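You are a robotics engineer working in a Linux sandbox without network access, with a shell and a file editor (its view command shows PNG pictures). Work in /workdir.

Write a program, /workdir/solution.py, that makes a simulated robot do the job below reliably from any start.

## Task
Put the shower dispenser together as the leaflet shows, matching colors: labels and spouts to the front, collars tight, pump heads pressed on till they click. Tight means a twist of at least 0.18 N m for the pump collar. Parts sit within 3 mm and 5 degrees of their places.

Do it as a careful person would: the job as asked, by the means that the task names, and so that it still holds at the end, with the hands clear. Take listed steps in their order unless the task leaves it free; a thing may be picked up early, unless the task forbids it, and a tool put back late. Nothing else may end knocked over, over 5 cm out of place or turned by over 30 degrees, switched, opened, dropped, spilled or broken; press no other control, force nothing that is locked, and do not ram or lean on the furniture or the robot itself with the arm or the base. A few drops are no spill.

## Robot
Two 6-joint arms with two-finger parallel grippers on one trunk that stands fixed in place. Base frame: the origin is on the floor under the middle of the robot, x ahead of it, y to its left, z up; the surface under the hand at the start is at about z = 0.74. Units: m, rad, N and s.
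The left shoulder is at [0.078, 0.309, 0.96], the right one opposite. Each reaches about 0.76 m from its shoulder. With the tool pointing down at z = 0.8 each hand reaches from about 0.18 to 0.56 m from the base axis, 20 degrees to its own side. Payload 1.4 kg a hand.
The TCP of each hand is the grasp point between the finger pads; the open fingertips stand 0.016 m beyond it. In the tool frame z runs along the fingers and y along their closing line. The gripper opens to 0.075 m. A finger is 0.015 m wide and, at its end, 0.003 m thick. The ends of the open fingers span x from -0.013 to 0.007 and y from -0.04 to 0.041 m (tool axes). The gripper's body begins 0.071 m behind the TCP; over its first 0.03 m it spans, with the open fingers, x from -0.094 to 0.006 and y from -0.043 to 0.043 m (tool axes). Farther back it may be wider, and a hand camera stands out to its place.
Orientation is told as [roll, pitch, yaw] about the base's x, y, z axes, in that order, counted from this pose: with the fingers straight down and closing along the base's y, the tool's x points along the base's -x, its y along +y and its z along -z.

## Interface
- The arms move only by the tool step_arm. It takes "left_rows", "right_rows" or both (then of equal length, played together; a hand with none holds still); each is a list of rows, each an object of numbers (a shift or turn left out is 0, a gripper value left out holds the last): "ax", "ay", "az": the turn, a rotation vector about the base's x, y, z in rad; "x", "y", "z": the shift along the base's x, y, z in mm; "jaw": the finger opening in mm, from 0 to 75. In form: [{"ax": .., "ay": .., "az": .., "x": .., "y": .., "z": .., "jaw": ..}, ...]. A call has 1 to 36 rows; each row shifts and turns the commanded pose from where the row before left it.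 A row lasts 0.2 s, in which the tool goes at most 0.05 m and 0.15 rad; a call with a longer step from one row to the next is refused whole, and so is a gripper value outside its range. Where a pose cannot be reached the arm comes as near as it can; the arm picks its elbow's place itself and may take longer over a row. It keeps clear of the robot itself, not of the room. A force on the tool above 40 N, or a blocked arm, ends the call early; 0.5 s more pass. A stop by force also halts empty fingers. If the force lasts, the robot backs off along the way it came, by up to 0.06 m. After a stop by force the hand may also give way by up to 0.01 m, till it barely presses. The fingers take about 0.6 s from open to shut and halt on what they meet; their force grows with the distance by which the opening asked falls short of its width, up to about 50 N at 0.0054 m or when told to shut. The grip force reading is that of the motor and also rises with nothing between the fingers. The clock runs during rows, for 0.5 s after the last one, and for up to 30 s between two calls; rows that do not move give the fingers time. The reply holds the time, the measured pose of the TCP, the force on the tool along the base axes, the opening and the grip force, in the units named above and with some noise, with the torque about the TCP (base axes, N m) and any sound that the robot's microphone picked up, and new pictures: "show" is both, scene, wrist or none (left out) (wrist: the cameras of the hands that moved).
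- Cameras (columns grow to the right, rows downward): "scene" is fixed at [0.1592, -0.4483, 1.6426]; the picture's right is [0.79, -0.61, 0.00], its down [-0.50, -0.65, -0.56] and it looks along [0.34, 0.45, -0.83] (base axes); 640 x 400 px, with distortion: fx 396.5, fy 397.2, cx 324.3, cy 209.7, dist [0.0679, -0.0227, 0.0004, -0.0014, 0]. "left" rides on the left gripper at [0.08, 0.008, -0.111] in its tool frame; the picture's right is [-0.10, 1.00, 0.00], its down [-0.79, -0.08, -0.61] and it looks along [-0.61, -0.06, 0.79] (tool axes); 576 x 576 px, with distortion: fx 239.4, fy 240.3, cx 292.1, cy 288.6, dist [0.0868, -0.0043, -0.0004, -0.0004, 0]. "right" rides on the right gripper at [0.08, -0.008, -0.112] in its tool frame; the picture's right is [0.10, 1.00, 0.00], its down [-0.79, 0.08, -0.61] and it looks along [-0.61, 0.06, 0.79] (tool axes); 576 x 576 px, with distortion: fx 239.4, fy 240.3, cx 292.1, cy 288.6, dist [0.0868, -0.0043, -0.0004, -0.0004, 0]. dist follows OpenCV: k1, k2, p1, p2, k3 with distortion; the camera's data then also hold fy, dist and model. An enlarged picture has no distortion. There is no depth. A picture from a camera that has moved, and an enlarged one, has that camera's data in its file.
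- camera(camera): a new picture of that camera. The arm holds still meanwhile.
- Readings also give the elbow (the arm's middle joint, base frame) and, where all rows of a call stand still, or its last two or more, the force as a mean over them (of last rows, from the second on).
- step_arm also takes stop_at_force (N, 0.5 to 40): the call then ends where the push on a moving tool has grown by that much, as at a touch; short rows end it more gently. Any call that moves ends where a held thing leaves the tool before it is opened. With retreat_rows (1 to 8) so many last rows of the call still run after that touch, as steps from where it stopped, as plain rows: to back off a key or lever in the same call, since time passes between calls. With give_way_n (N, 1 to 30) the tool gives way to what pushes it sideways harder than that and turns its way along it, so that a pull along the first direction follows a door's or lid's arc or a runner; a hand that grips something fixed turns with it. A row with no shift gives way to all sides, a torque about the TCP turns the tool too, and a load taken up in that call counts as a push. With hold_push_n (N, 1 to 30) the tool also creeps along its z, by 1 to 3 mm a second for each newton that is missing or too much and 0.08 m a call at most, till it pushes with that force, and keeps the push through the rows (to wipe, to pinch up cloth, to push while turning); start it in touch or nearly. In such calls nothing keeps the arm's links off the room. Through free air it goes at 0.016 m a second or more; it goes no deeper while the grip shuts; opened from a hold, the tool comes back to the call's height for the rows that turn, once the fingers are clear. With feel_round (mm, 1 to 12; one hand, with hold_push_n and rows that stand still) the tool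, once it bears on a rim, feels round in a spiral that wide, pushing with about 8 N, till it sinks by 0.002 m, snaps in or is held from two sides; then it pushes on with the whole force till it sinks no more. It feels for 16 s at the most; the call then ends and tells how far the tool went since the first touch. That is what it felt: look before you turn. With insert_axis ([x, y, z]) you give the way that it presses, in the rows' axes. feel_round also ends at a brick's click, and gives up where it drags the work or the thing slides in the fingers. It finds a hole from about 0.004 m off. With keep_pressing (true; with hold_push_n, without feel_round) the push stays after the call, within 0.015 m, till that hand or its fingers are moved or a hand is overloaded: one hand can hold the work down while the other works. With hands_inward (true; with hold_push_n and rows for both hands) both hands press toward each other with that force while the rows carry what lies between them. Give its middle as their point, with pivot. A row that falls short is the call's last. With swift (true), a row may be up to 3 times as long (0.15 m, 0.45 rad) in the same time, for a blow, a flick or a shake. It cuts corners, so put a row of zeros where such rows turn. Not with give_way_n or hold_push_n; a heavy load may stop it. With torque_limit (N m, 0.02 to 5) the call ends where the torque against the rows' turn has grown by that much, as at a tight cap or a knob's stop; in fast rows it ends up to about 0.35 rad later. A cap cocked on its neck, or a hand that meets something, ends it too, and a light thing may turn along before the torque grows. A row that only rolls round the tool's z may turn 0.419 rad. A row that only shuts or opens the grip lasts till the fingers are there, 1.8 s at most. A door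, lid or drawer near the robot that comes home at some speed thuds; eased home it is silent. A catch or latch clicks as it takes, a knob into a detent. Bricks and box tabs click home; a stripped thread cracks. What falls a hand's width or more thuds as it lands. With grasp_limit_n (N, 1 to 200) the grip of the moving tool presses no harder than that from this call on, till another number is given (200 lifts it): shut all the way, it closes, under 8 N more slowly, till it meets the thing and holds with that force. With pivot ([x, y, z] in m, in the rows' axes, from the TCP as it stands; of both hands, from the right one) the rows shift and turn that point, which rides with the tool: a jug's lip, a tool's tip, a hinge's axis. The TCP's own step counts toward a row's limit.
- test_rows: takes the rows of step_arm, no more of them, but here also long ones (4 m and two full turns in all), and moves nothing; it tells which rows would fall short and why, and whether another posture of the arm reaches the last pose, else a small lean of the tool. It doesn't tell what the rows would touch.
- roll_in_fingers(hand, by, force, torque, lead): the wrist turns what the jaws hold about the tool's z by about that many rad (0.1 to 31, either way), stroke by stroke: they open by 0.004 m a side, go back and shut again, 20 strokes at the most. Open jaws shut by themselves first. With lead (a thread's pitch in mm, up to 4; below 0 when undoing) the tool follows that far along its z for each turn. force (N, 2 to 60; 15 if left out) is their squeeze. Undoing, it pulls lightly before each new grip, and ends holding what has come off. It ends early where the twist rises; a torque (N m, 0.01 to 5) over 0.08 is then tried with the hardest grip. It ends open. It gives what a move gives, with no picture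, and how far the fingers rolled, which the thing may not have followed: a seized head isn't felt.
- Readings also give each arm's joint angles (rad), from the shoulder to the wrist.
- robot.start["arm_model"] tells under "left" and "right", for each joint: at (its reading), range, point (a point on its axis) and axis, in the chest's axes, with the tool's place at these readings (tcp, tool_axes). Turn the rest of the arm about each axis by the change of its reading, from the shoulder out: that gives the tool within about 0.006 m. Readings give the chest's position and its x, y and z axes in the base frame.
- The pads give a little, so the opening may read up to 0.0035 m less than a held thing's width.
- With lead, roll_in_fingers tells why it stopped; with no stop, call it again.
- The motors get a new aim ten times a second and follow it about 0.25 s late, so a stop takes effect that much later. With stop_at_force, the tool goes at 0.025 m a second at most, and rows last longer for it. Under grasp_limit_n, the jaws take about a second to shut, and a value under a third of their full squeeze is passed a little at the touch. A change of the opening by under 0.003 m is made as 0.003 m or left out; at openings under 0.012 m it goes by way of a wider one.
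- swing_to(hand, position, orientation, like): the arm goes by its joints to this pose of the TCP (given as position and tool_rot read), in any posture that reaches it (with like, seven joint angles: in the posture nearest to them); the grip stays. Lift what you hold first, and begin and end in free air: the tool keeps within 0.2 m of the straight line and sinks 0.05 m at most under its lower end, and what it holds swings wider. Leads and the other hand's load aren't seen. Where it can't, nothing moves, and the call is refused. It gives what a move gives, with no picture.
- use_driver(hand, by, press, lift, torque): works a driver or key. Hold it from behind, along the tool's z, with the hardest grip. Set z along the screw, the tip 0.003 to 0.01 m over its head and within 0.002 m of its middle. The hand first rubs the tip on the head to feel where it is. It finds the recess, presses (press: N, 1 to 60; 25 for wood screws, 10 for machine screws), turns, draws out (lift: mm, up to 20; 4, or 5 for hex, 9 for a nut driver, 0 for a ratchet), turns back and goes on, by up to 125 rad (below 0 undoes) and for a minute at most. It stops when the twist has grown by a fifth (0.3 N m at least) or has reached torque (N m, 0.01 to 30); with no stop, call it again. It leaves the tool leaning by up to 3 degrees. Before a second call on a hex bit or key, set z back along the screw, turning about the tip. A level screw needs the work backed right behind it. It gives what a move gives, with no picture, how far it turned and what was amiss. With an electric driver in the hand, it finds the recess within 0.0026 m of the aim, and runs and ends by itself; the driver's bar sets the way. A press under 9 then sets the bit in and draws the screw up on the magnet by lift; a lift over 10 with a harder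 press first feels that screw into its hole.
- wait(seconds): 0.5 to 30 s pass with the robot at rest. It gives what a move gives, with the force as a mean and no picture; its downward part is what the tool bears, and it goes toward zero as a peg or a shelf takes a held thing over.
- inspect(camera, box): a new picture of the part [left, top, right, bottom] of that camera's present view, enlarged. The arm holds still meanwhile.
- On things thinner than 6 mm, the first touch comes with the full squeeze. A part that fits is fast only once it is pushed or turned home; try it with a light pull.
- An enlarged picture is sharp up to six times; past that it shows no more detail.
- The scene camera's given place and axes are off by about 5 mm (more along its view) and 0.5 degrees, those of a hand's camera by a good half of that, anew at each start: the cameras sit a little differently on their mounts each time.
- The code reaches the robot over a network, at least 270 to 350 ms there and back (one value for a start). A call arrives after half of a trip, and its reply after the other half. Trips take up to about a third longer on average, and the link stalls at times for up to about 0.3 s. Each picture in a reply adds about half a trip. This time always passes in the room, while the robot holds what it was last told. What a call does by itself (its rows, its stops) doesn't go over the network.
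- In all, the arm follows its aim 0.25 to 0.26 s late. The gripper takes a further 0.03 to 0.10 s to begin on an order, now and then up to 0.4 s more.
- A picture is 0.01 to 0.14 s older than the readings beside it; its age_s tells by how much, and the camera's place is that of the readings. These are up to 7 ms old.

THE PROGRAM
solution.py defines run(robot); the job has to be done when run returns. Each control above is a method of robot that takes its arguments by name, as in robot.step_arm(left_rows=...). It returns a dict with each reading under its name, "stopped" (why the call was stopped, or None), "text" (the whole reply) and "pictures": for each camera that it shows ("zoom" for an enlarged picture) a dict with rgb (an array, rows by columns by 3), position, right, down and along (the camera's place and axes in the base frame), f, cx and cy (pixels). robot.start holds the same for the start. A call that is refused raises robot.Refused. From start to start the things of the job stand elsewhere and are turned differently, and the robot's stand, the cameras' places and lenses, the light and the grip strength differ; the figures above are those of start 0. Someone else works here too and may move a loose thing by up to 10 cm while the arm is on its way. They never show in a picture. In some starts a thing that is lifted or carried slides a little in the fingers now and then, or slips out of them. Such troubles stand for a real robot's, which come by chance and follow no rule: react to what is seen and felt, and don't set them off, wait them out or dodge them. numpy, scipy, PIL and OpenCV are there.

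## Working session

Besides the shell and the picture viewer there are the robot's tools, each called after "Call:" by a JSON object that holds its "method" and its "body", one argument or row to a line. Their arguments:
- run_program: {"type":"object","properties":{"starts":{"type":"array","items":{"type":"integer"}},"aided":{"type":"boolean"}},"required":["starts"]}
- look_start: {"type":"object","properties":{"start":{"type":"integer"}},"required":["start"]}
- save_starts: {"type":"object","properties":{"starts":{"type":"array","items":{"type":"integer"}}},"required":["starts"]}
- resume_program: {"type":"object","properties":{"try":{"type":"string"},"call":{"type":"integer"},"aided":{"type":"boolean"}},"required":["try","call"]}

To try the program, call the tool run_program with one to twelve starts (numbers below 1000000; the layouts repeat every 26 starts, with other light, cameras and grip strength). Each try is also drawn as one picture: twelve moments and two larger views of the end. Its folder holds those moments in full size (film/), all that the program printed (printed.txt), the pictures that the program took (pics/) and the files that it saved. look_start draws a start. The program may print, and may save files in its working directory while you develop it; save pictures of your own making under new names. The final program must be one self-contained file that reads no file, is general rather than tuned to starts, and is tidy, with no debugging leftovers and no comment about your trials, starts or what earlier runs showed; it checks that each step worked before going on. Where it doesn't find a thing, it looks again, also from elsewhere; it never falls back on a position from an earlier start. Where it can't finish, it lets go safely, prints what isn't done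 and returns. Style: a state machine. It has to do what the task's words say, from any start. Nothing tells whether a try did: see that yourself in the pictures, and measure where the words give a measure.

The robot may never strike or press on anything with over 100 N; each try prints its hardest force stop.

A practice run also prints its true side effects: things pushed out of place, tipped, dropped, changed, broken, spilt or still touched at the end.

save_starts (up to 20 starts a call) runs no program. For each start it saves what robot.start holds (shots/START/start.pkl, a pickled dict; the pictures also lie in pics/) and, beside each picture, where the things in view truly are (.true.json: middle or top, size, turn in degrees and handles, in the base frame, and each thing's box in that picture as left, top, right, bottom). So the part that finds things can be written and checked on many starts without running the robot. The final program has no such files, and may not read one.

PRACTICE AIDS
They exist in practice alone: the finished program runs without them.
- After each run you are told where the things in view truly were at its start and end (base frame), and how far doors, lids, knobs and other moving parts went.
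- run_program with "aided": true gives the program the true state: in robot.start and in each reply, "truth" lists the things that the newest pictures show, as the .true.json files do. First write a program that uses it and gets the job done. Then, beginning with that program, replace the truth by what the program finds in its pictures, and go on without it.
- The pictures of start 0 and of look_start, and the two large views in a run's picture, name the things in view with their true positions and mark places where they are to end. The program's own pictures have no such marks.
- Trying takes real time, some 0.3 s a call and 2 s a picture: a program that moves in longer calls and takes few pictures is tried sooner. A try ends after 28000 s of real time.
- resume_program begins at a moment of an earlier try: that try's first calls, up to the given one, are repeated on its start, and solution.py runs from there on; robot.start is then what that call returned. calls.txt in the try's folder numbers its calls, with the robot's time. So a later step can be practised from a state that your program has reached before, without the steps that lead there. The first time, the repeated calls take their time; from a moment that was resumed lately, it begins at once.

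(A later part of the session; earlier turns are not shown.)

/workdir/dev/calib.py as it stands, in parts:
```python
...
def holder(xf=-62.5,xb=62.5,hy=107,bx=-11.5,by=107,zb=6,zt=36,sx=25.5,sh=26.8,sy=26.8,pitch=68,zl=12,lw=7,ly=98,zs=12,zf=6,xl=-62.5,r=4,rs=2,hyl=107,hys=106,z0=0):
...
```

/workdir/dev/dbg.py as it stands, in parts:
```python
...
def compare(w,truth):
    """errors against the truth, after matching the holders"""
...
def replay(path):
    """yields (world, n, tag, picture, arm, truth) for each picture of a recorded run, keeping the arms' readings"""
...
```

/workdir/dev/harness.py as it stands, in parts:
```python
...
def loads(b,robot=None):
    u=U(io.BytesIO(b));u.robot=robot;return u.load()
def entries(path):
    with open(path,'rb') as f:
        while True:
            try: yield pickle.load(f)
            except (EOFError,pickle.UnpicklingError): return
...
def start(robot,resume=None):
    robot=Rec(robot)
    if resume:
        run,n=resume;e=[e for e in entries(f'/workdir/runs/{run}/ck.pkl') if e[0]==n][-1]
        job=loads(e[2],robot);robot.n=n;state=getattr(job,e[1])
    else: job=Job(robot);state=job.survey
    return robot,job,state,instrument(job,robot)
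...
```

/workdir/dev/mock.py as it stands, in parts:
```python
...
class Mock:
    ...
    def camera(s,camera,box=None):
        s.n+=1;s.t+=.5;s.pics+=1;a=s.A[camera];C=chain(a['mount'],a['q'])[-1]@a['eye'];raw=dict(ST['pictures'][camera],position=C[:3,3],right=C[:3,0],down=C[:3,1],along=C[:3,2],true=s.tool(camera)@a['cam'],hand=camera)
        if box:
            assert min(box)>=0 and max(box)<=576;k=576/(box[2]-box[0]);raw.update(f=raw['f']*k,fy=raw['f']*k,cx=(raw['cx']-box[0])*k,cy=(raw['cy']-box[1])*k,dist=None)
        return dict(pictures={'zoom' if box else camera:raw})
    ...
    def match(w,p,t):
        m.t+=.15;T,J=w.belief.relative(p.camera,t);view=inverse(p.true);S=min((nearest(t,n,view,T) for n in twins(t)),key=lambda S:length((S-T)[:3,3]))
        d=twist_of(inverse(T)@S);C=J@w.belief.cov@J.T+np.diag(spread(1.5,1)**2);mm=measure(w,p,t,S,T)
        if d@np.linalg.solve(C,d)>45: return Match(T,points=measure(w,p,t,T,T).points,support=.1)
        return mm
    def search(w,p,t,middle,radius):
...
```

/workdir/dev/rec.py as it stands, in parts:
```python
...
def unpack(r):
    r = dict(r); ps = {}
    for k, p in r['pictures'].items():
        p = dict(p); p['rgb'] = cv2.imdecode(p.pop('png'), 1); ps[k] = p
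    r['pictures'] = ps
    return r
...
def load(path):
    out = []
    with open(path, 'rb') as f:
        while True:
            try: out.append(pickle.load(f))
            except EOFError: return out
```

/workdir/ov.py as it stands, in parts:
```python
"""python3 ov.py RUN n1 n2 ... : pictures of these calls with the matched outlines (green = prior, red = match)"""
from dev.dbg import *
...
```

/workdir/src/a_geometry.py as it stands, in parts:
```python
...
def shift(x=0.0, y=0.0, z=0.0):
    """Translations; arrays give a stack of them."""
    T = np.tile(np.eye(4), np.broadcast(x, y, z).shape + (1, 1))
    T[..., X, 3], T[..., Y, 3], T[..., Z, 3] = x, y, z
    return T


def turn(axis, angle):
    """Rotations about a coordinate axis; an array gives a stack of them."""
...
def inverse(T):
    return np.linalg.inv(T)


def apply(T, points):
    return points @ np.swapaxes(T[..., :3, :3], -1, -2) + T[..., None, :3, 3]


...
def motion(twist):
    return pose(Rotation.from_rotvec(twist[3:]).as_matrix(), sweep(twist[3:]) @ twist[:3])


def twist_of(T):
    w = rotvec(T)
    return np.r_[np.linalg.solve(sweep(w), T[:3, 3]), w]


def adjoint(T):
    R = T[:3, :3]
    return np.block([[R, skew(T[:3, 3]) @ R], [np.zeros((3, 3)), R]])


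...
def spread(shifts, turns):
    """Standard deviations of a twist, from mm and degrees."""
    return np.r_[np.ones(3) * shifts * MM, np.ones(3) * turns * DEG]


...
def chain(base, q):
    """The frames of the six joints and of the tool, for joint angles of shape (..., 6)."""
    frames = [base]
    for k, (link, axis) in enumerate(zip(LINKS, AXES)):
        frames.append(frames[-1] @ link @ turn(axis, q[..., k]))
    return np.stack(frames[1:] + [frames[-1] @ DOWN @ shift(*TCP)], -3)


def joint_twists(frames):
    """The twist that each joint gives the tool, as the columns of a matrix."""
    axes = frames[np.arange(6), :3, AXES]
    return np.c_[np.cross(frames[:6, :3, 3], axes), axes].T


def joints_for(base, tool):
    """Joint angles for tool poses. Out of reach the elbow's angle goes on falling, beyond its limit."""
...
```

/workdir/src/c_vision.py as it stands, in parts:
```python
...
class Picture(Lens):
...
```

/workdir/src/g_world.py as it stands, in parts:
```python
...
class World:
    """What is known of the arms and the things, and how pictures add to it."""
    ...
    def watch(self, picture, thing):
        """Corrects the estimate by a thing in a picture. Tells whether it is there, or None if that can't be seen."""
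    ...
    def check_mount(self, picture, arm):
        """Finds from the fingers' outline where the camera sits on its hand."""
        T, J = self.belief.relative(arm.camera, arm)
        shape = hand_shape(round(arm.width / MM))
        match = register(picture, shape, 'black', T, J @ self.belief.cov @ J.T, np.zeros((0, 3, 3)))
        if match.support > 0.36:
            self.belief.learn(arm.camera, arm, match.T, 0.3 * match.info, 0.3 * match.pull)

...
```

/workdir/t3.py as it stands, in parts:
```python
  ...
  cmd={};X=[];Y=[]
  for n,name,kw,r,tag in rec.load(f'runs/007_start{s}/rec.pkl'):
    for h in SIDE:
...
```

```bash
cd /workdir; cat > t.py <<'EOF'
from dev.dbg import *
for s in (7,10,2,4):
    path=f'runs/007_start{s}/rec.pkl';st=rec.unpack(rec.load(path)[0][3]);w0=World(st)
    for a in w0.arms: w0.check_mount(Picture(st['pictures'][a.name],a.camera),a)
    j5={'left':[],'right':[]}
    for w,n,tag,p,a,truth in replay(path):
        if n>62: break
        j5[a.name].append(a.link[5])
        w.watch(p,w.holder) if w.holder.known else w.search(p,w.holder,np.array([.5,.05,MAT]),.25)
    for a,a0 in zip(w.arms,w0.arms):
        f=lambda a:twist_of(inverse(a.eye)@a.camera.local)*[1e3,1e3,1e3,57,57,57]
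        print(s,a.name,'motion',f(a),'sd',np.sqrt(np.diag(w.belief.cov)[a.camera.slot])[:3]*1e3,'fingers',f(a0)[:3],np.sqrt(np.diag(w0.belief.cov)[a0.camera.slot])[:3]*1e3,'j5',np.degrees([min(j5[a.name]),max(j5[a.name])]).round())
EOF
python3 t.py
```

```text
7 left motion [-1.3   2.18 -7.03 -0.14  0.02  0.02] sd [1.08 1.7  1.12] fingers [-1.55  1.33 -6.94] [0.68 0.57 0.84] j5 [-44.  55.]
7 right motion [-4.   -0.55 -4.86  0.1  -0.09 -0.03] sd [0.92 1.29 0.97] fingers [-3.59 -2.95 -4.19] [0.67 0.55 0.83] j5 [-73.  77.]
10 left motion [ 0.14 -0.65  0.82 -0.08 -0.09 -0.07] sd [1.04 1.4  1.05] fingers [-0.59 -3.07  0.01] [0.65 0.52 0.79] j5 [-56.  54.]
10 right motion [ 0.45  1.26 -2.55 -0.01 -0.13 -0.09] sd [0.89 1.64 1.06] fingers [ 0.22 -1.64 -1.95] [0.66 0.55 0.83] j5 [-58.  49.]
2 left motion [ 0.73 -0.8  -0.99 -0.08  0.18  0.13] sd [0.96 1.45 1.26] fingers [ 0.61 -2.5  -1.83] [0.66 0.54 0.8 ] j5 [-76.  66.]
2 right motion [ 0.37 -1.49 -0.49  0.03 -0.08 -0.09] sd [0.86 1.66 0.93] fingers [ 0.45 -4.73  0.58] [0.65 0.52 0.8 ] j5 [-47.  65.]
4 left motion [-2.23  2.08  0.18  0.35  0.03 -0.  ] sd [0.94 1.5  1.12] fingers [-1.25  0.65  1.16] [0.65 0.52 0.79] j5 [-49.  45.]
4 right motion [-4.15  2.78  0.58 -0.09 -0.13 -0.04] sd [0.96 1.64 1.12] fingers [-4.62 -0.85  2.52] [0.65 0.52 0.83] j5 [-39.  60.]
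```

```bash
cd /workdir; cat > t.py <<'EOF'
from dev.dbg import *
from harness import *
import glob
run='runs/012_start36/'
R={e[0]:e for e in entries(run+'rec.pkl')}
CK=list(entries(run+'ck.pkl'));H=[t for t in R[68][3]['truth'] if 'holder' in t['name']]
for n,name,b in CK[-4:]:
    w=loads(b).world;tr=[t for t in R[n][3]['truth'] if 'wash' in t['name']];print(n,name,compare(w,H+tr).get('orange bottle'),[(t['centre'],t['yaw'],t['tilt']) for t in tr])
E=[]
for f in sorted(glob.glob('shots/*/start.pkl')):
    st=pickle.load(open(f,'rb'));w=World(st)
    for a in w.arms:
        w.check_mount(Picture(st['pictures'][a.name],a.camera),a);E.append(np.r_[(a.camera.local-a.eye)[:3,3]*1e3,a.width*1e3])
E=np.array(E);print(len(E),'left',E[::2].mean(0),E[::2].std(0),'right',E[1::2].mean(0),E[1::2].std(0))
EOF
python3 t.py
```

```text
57 approach [ 1.23 -0.06  0.58  0.33  0.29] [([0.549, 0.138, 0.812], 59.0, 0)]
60 grasp [2.11 1.26 0.53 0.32 0.22] [([0.549, 0.138, 0.812], 59.0, 0)]
65 carry [ 3.35 -0.27  1.89  0.23 -0.6 ] [([0.547, 0.139, 0.856], 59.0, 1)]
66 insert [ 8.89 -7.05  9.86 -0.18  0.45] [([0.514, -0.081, 0.855], -90.0, 1)]
66 left [ 1.23  0.3   0.63 74.98] [2.55 1.71 3.01 0.06] right [ 1.48 -0.55  1.67 74.98] [2.87 1.83 2.74 0.06]
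```

```bash
cd /workdir; cat dev/calib.py | cut -c1-220 | head -70; python3 -c "
import pickle,numpy as np
for f in ('err007','err007b','errD'):
    e=pickle.load(open(f+'.pkl','rb'));print(f,type(e),len(e),str(e if not isinstance(e,dict) else list(e.items())[:1])[:300])"
```

```text
"""development: fit poses and shape parameters to pictures"""
from tools import *
def twist(v): return pose(rot(v[3:]),v[:3])
def profiles(pic,uv,n,R):
    s=np.arange(-R-1,R+2)
    tang=np.c_[-n[:,1],n[:,0]]
    g=uv[:,None,None]+n[:,None,None]*s[None,:,None,None]+tang[:,None,None]*np.array([-2,-1,0,1,2])[None,None,:,None]
    v=sample(pic.log,g).mean(2)
    lin=np.exp(v)
    return np.linalg.norm(v[:,2:]-v[:,:-2],axis=2)/2,np.linalg.norm(lin[:,2:]-lin[:,:-2],axis=2)/2
def match(pic,uv,n,R,sig):
    E,L=profiles(pic,uv,n,R+1)
    pk=(L[:,1:-1]>=L[:,:-2])&(L[:,1:-1]>L[:,2:])
    s=np.arange(-R,R+1)+np.clip(0.5*(L[:,:-2]-L[:,2:])/np.minimum(L[:,:-2]-2*L[:,1:-1]+L[:,2:],-1e-9),-.5,.5)
    e=E[:,1:-1];w=pk*e**2/(e**2+.05**2)*np.exp(-.5*(s/sig)**2)
    k=w.argmax(1);i=np.arange(len(k))
    return s[i,k],w[i,k]
def joint(build,par,free,views,sigs=(8,5,3,2,1.5,1,1),fixed=None,prior=.5):
    """views: list of [pic,T,blockers]; par dict in mm"""
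    par=dict(par);nf=len(free)
    for sig in sigs:
      for rep in range(2):
        m=build(**par);ms=[build(**{**par,k:par[k]+.05}) for k in free]
        n=nf+6*len(views);H=np.zeros((n,n));g=np.zeros(n);q=[]
        for i,v in enumerate(views):
            pic,T=v[:2];e,t,nn,rim=outline(m,T,pic,v[2] if len(v)>2 else None,step=3)
            X=points(m,e,t);uv=pic.project(apply(T,X))
            d,w=match(pic,uv,nn,int(2.5*sig+1),sig)
            J=np.zeros((len(d),n))
            for k,mm in enumerate(ms): J[:,k]=((pic.project(apply(T,points(mm,e,t)))-uv)*nn).sum(1)/.05
            for k in range(6): J[:,nf+6*i+k]=((pic.project(apply(T@twist(np.eye(6)[k]*1e-5),X))-uv)*nn).sum(1)/1e-5
            H+=J.T@(J*w[:,None]);g+=J.T@(w*d);q.append(w.mean())
        D=np.r_[np.full(nf,prior if sig<3 else 50*sig),np.tile([1e5]*3+[1e3]*3,len(views))]
        if fixed is not None: D[nf:]+=np.tile(fixed,len(views))
        x=np.linalg.solve(H+np.diag(D),g)
        for k,name in enumerate(free): par[name]+=x[k]
        for i,v in enumerate(views): v[1]=v[1]@twist(x[nf+6*i:nf+6*i+6])
    sd=np.sqrt(np.diag(np.linalg.inv(H+np.diag(D))))[:nf]
    print(' '.join('%s=%.2f(%.2f)'%(k,par[k],s) for k,s in zip(free,sd)),np.round(q,2))
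    return par
def shift_search(m,pic,T,R=40,blockers=None):
    """rotate the camera to the best 2D shift"""
    e,t,n,rim=outline(m,T,pic,blockers,step=6);uv=pic.project(apply(T,points(m,e,t)))
    L=cv2.GaussianBlur(pic.log,(0,0),1.5);gx=cv2.Sobel(L,cv2.CV_32F,1,0)/8;gy=cv2.Sobel(L,cv2.CV_32F,0,1)/8
    s=np.stack(np.meshgrid(np.arange(-R,R+1,2),np.arange(-R,R+1,2)),-1).reshape(-1,2)
    p=uv[:,None]+s[None]
    a,b=sample(gx,p),sample(gy,p)
    E=((a*n[:,None,None,0]+b*n[:,None,None,1])**2).sum(2);A=(a*a+b*b).sum(2)
    sc=((E/(A+1e-9))**3*E/(E+.02**2)).mean(0);sh=s[sc.argmax()]
    c=uv.mean(0);r0,r1=pic.rays(c),pic.rays(c+sh);r0/=np.linalg.norm(r0);r1/=np.linalg.norm(r1)
    return pose(rot(np.cross(r0,r1)))@T
def holder(xf=-62.5,xb=62.5,hy=107,bx=-11.5,by=107,zb=6,zt=36,sx=25.5,sh=26.8,sy=26.8,pitch=68,zl=12,lw=7,ly=98,zs=12,zf=6,xl=-62.5,r=4,rs=2,hyl=107,hys=106,z0=0):
    lofts=[[rect(bx-1,xb-1,-by+3,by-3,zb,r),rect(bx,xb,-by,by,zb,r),rect(bx,xb,-by,by,zt,r),rect(bx+1,xb-1,-by+1,by-1,zt,r)],
           [rect(xf+1,xb-1,-hy+1,hy-1,z0,r),rect(xf,xb,-hy,hy,z0,r),rect(xf,xb,-hy,hy,zb,r)],
           block(xl,xl+lw,-hyl,hyl,zb,zl),block(xl+lw,bx,ly,hys,zb,zs),block(xl+lw,bx,-hys,-ly,zb,zs)]
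    plain=[block(xf+1,xb-1,-hy+1,hy-1,z0,zb-.1),block(bx+1,sx-sh-.5,-by+1,by-1,1,zt-.1),block(sx+sh+.5,xb-1,-by+1,by-1,1,zt-.1)]
    for k in (-1,0,1):
        y=k*pitch
        lofts.append([rect(sx-sh-1,sx+sh+1,y-sy-1,y+sy+1,zt,rs),rect(sx-sh,sx+sh,y-sy,y+sy,zt,rs),rect(sx-sh,sx+sh,y-sy,y+sy,zf,rs),rect(sx-sh+1,sx+sh-1,y-sy+1,y+sy-1,zf,rs)])
    for a,b in ((-by+1,-pitch-sy-.5),(-pitch+sy+.5,-sy-.5),(sy+.5,pitch-sy-.5),(pitch+sy+.5,by-1)): plain.append(block(bx+1,xb-1,a,b,1,zt-.1))
    return Mesh(lofts,plain)
import inspect
def defaults(f): return {k:v.default for k,v in inspect.signature(f).parameters.items()}
def bottle(h=26,r=3,zs=103,rb=1.5,ins=2.5,zs2=106,zn=108,rn=11,rt=11.8,zt0=118,zt1=127,ro=10.8,ri=8.3,top=129):
    sq=lambda a,z,rr:rect(-a,a,-a,a,z,rr)
    body=capped([sq(h-rb,0,r-1),sq(h-.3*rb,.3*rb,r-.3),sq(h,rb,r),sq(h,zs,r),sq(h-.3*ins,zs+.7*(zs2-zs),r-.3),sq(h-ins,zs2,r-1),sq(rn-1,zn,rn-1.5)],top=False)
    neck=lathe([(rn+1,zn-.1),(rn,zn),(rn,zt0),(rt,zt0+1.5),(rt,zt1),(ro,top),(ri,top),(ri,zn)],48)
    return Mesh([body,neck])
def label(w=21,z0=40,z1=92,h=26.2):
    return Mesh([[r[:,[2,0,1]]*[-1,-1,1] for r in block(-w,w,z0,z1,h-1,h)]])
err007 <class 'dict'> 4 [(7, [('left', array([-0.461     , -0.093     ,  1.904     ,  1.073     , -0.24479633,
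       -0.771     ]), array([[ 0.97542589,  0.08245939,  0.2043154 ,  0.2784    ],
       [ 0.21658319, -0.52909624, -0.82045652,  0.2773    ],
       [ 0.04044817,  0.84454581, -0.53395348,  1.0563    ],
       [
err007b <class 'dict'> 8 [((7, 'left'), ([('left', array([-0.461     , -0.093     ,  1.904     ,  1.073     , -0.24479633,
       -0.771     ]), array([[ 0.97542589,  0.08245939,  0.2043154 ,  0.2784    ],
       [ 0.21658319, -0.52909624, -0.82045652,  0.2773    ],
       [ 0.04044817,  0.84454581, -0.53395348,  1.0563    
errD <class 'dict'> 8 [((7, 'left'), (array([ -5.2713416 ,  18.26557158,   0.15652287,   1.14240811,
         1.50627385,   1.70012778,  -9.37594008,  17.14361088,
         1.35615861,   1.33372129,   2.02545849,   1.4303815 ,
       -12.50104651,   7.82169979,  -2.66831707,   0.78398899,
         1.71849589,   0.9002725
```

```bash
cd /workdir; cat > t2.py <<'EOF'
from dev.dbg import *
import glob
D={}
for path in sorted(glob.glob('runs/007_*/rec.pkl'))+['runs/012_start36/rec.pkl']+[f'runs/011_start{s}/rec.pkl' for s in(26,27,28,29,32,36,37,38)]:
    for w,n,tag,p,a,truth in replay(path):
        if n>(62 if '007' in path else 30): break
        H=[t for t in truth if 'holder' in t['name']][0];HT=shift(*H['centre'][:2],MAT)@turn(Z,np.radians(H['yaw']+90))
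        if not w.holder.known and not (n>2 and w.search(p,w.holder,np.array([.5,.05,MAT]),.25)): continue
        w.watch(p,w.holder);m=w.match(p,w.holder)
        if m.support>.52 and m.points>200:
            T=m.T@motion(np.linalg.solve(m.info+np.diag(spread(3,1)**-2),m.pull))
            D.setdefault((path,a.name),[]).append((joints_for(a.mount,p.read@inverse(a.eye)),a.link.copy(),a.command.copy(),T,m.info,HT,a.eye,a.mount))
pickle.dump(D,open('armdata.pkl','wb'));print({k[0][5:-8]+k[1][0]:len(v) for k,v in D.items()})
EOF
python3 t2.py; cat > t3.py <<'EOF'
from dev.dbg import *
D={k:v for k,v in pickle.load(open('armdata.pkl','rb')).items() if len(v)>=6}
def grav(mount,q):
    F=chain(mount,q);O=F[:,:3,3];J=joint_twists(F);tau=np.zeros(6)
    for j,m,p in ((1,1.14,(O[1]+O[2])/2),(2,.68,.45*O[2]+.55*O[3]),(3,.46,(O[3]+O[4])/2),(4,.37,O[4]),(5,.95,apply(F[-1],HAND_CENTRE[None])[0])):
        f=np.array([0,0,-9.8*m]);tau[:j+1]+=(np.r_[f,np.cross(p,f)]@J)[:j+1]
    return tau
def fit(free,wander=.1):
    K=list(D);n=18*len(K)+len(free);x=np.zeros(n);pr=np.r_[np.tile(np.r_[[.8*DEG]*3,[2.6*DEG]*3,spread(8,.6),spread(3,.25)],len(K)),[.05]*len(free)]
    for it in range(4):
        H=np.diag(pr**-2);g=-x*pr**-2;chi=[]
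        for i,k in enumerate(K):
            v=x[18*i:18*i+18]
            for read,link,cmd,T,info,HT,eye,mount in D[k]:
                tau=grav(mount,read);feat=np.zeros((6,len(free)))
                for c,(kind,j) in enumerate(free): feat[j,c]={'c':tau[j],'b':np.sign(tau[j]/STIFFNESS[j]-(cmd-read)[j]),'s':np.sin(read[j]),'k':read[j],'g':np.tanh(tau[j]/.05)}[kind]
                base=mount@motion(v[6:12]);F=chain(base,link+v[:6]+feat@x[18*len(K):]);C=F[-1]@eye@motion(v[12:]);P=inverse(C)@HT
                A=-adjoint(inverse(HT));Jq=A@joint_twists(F);J=np.zeros((6,n));J[:,18*i:18*i+18]=np.c_[Jq,A@adjoint(base),A@adjoint(C)];J[:,18*len(K):]=Jq@feat
                r=twist_of(inverse(P)@T);W=np.linalg.inv(np.linalg.inv(info)+Jq@Jq.T*(wander*DEG)**2);H+=J.T@W@J;g+=J.T@W@r;chi.append(r@W@r)
        x+=np.linalg.solve(H,g)
    sd=np.sqrt(np.diag(np.linalg.inv(H)))
    print('chi %.0f/%d'%(sum(chi),6*len(chi)),' '.join('%s%d=%.2f(%.2f)'%(*f,np.degrees(a),np.degrees(b)) for f,a,b in zip(free,x[18*len(K):],sd[18*len(K):])))
    return x[:18*len(K)].reshape(-1,18)
Q=np.array([d[0] for v in D.values() for d in v]);print(np.degrees(Q.min(0)),np.degrees(Q.max(0)));G=np.array([grav(d[-1],d[0]) for v in D.values() for d in v]);print(G.min(0),G.max(0))
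fit([]);x=fit([('c',j) for j in range(1,6)]);fit([('k',j) for j in range(6)]);fit([('b',j) for j in(0,3,4,5)]);fit([('g',j) for j in(3,4,5)]);print(np.degrees(x[:,:6]))
EOF
python3 t3.py
```

```text
{'007_start10l': 11, '007_start10r': 13, '007_start2l': 12, '007_start2r': 13, '007_start4l': 12, '007_start4r': 13, '007_start7l': 12, '007_start7r': 13, '012_start36l': 5, '012_start36r': 3, '011_start26l': 3, '011_start26r': 3, '011_start27l': 3, '011_start27r': 3, '011_start28l': 3, '011_start28r': 3, '011_start29l': 3, '011_start29r': 3, '011_start32l': 3, '011_start32r': 3, '011_start36l': 3, '011_start36r': 3, '011_start37l': 3, '011_start37r': 3, '011_start38l': 3, '011_start38r': 3}
[-60.72 -17.49  41.28  14.96 -41.16 -76.48] [ 62.06  48.53 117.79  78.69  46.24  77.26]
[ 0.    3.52  5.35  0.02 -0.32 -0.  ] [ 0.   11.66  6.45  1.15  0.28  0.  ]
chi 178/594 
chi 166/594 c1=0.04(0.01) c2=0.04(0.05) c3=0.18(0.12) c4=-0.15(0.30) c5=-0.25(2.84)
chi 160/594 k0=0.12(0.12) k1=0.38(0.13) k2=0.05(0.10) k3=-0.23(0.13) k4=0.04(0.12) k5=0.12(0.05)
chi 134/594 b0=-0.02(0.01) b3=-0.04(0.05) b4=-0.07(0.02) b5=-0.11(0.02)
chi 175/594 g3=0.09(0.28) g4=-0.06(0.04) g5=-0.53(1.09)
[[-0.29 -0.02 -0.5   3.48  0.82 -0.38]
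 [-0.04  0.48 -0.14  0.51 -0.21 -1.21]
 [-0.49  0.1  -0.01  4.54 -0.07 -0.67]
 [ 0.22 -0.18  0.03  0.54 -1.82  1.61]
 [ 0.33 -0.26 -0.26 -3.72 -0.78  5.21]
 [-0.13 -0.2   0.48  0.48  0.63  0.44]
 [ 0.01  0.05  0.08  1.3   0.2   1.34]
 [ 0.04 -0.36 -0.12 -2.88  0.39  2.44]]
```

```bash
cd /workdir; ls; wc -l src/*.py dev/*.py; cat build.sh; cat solution.py; cat dev/harness.py
```

```text
E006.pkl
armdata.pkl
build.sh
cams006.pkl
dev
err007.pkl
err007b.pkl
errD.pkl
kin0.py
mont.py
ov.py
pics
rack006.pkl
runs
shots
solution.py
src
start0
t.py
t2.py
t3.py
v
   150 src/a_geometry.py
   157 src/b_shapes.py
   246 src/c_vision.py
   108 src/d_belief.py
   111 src/e_arm.py
    91 src/f_parts.py
   161 src/g_world.py
   232 src/h_planner.py
   125 src/i_driver.py
   276 src/j_job.py
   106 dev/calib.py
    55 dev/dbg.py
    58 dev/harness.py
    66 dev/kin.py
  1657 dev/main.py
   134 dev/mesh.py
   142 dev/mock.py
    35 dev/rec.py
    49 dev/simple.py
    26 dev/tools.py
  3985 total
#!/bin/bash
# joins the sources into dev/main.py (the self-contained program)
cat /workdir/src/[a-z]_*.py > /workdir/dev/main.py
import sys;sys.path.insert(0,'/workdir/dev')
from harness import *
def run(robot):
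    robot,job,state,log=start(robot)
    while state:
        checkpoint(job,robot,log,state.__name__)
        if state.__name__=='approach' and job.step.thing.kind is COLLAR: break
        try: state=state()
        except Trouble as t:
            print('TROUBLE',robot.n,t);log('TROUBLE',t);break
        if state and state.__name__=='choose' and job.step and job.step.done:
            s=job.step;print(s.thing.name,(inverse(s.place)@s.thing.local)[:3,3]*1e3,end='; ')
"""development wrapper: recording, checkpoints, logging"""
import sys,os,pickle,time,io,traceback
sys.path.insert(0,'/workdir/dev')
import main as M
from main import *
from rec import Rec
np.set_printoptions(precision=2,suppress=True,linewidth=200)
SHARED={k:v for k,v in vars(M).items() if isinstance(v,Kind)}
SHARED.update({k+'.shape':v.shape for k,v in list(SHARED.items())})
class P(pickle.Pickler):
    def persistent_id(s,o):
        if isinstance(o,Rec) or type(o).__name__=='Mock': return 'robot'
        if isinstance(o,(Kind,Shape)):
            for k,v in SHARED.items():
                if v is o: return k
class U(pickle.Unpickler):
    robot=None
    def persistent_load(s,k): return s.robot if k=='robot' else SHARED[k]
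def dumps(o):
    f=io.BytesIO();P(f).dump(o);return f.getvalue()
def loads(b,robot=None):
    u=U(io.BytesIO(b));u.robot=robot;return u.load()
def entries(path):
    with open(path,'rb') as f:
        while True:
            try: yield pickle.load(f)
            except (EOFError,pickle.UnpicklingError): return
class Log:
    def __init__(s,robot): s.robot=robot;s.f=open('log.txt','w');s.ck=open('ck.pkl','wb');s.ov=open('ov.pkl','wb');s.t=0
    def __call__(s,*a):
        s.t=s.robot.last.get('time_s',s.t);print('%d %.0f'%(s.robot.n,s.t),*a,file=s.f,flush=True)
def instrument(job,robot):
    log=Log(robot);job_world=job.world
    watch0,search0,settle0,pic0=World.match,World.search,Driver.settle,Driver.picture
    def match(w,picture,thing):
        m=watch0(w,picture,thing);d=twist_of(inverse(inverse(picture.camera.pose)@thing.pose)@m.T)
        c=motion(d)[:3]@np.r_[thing.shape.centre,1]-thing.shape.centre
        log('   see',thing.name,'%.2f/%d d=%.1f %.1fdeg'%(m.support,m.points,length(c)*1e3,np.degrees(length(d[3:]))))
        pickle.dump((robot.n,thing.name,m.T,m.support,{t.name:inverse(picture.camera.pose)@t.pose for t in w.known()},[(inverse(picture.camera.pose)@a.pose,a.width) for a in w.arms]),log.ov);log.ov.flush()
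        return m
    def search(w,picture,thing,*a):
        r=search0(w,picture,thing,*a);log('   search',thing.name,r,thing.centre.round(3) if r else '');return r
    def settle(d,arm,tool,point,tol,**k):
        n=robot.n;r=settle0(d,arm,tool,point,tol,**k);log('  settle %d calls left %.1f'%(robot.n-n,r*1e3),((arm.pose-tool)@np.r_[point,1])[:3]*1e3);return r
    World.match,World.search,Driver.settle=match,search,settle
    return log
def start(robot,resume=None):
    robot=Rec(robot)
    if resume:
        run,n=resume;e=[e for e in entries(f'/workdir/runs/{run}/ck.pkl') if e[0]==n][-1]
        job=loads(e[2],robot);robot.n=n;state=getattr(job,e[1])
    else: job=Job(robot);state=job.survey
    return robot,job,state,instrument(job,robot)
def checkpoint(job,robot,log,name):
    keep=job.driver.reply;job.driver.reply={k:v for k,v in keep.items() if k!='pictures'}
    pickle.dump((robot.n,name,dumps(job)),log.ck);log.ck.flush();job.driver.reply=keep
    s,m=job.step,job.move
    log('==',name,s.thing.name if s else '',('%s lean %.0f head %.0f %s'%(m.arm.name,np.degrees(np.arccos(-m.arm.pose[2,2])),np.degrees(np.arctan2(-m.arm.pose[0,1],m.arm.pose[1,1])),'' if m.final else 'STAGE')) if m else '','cpu %.0f'%time.process_time())
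```

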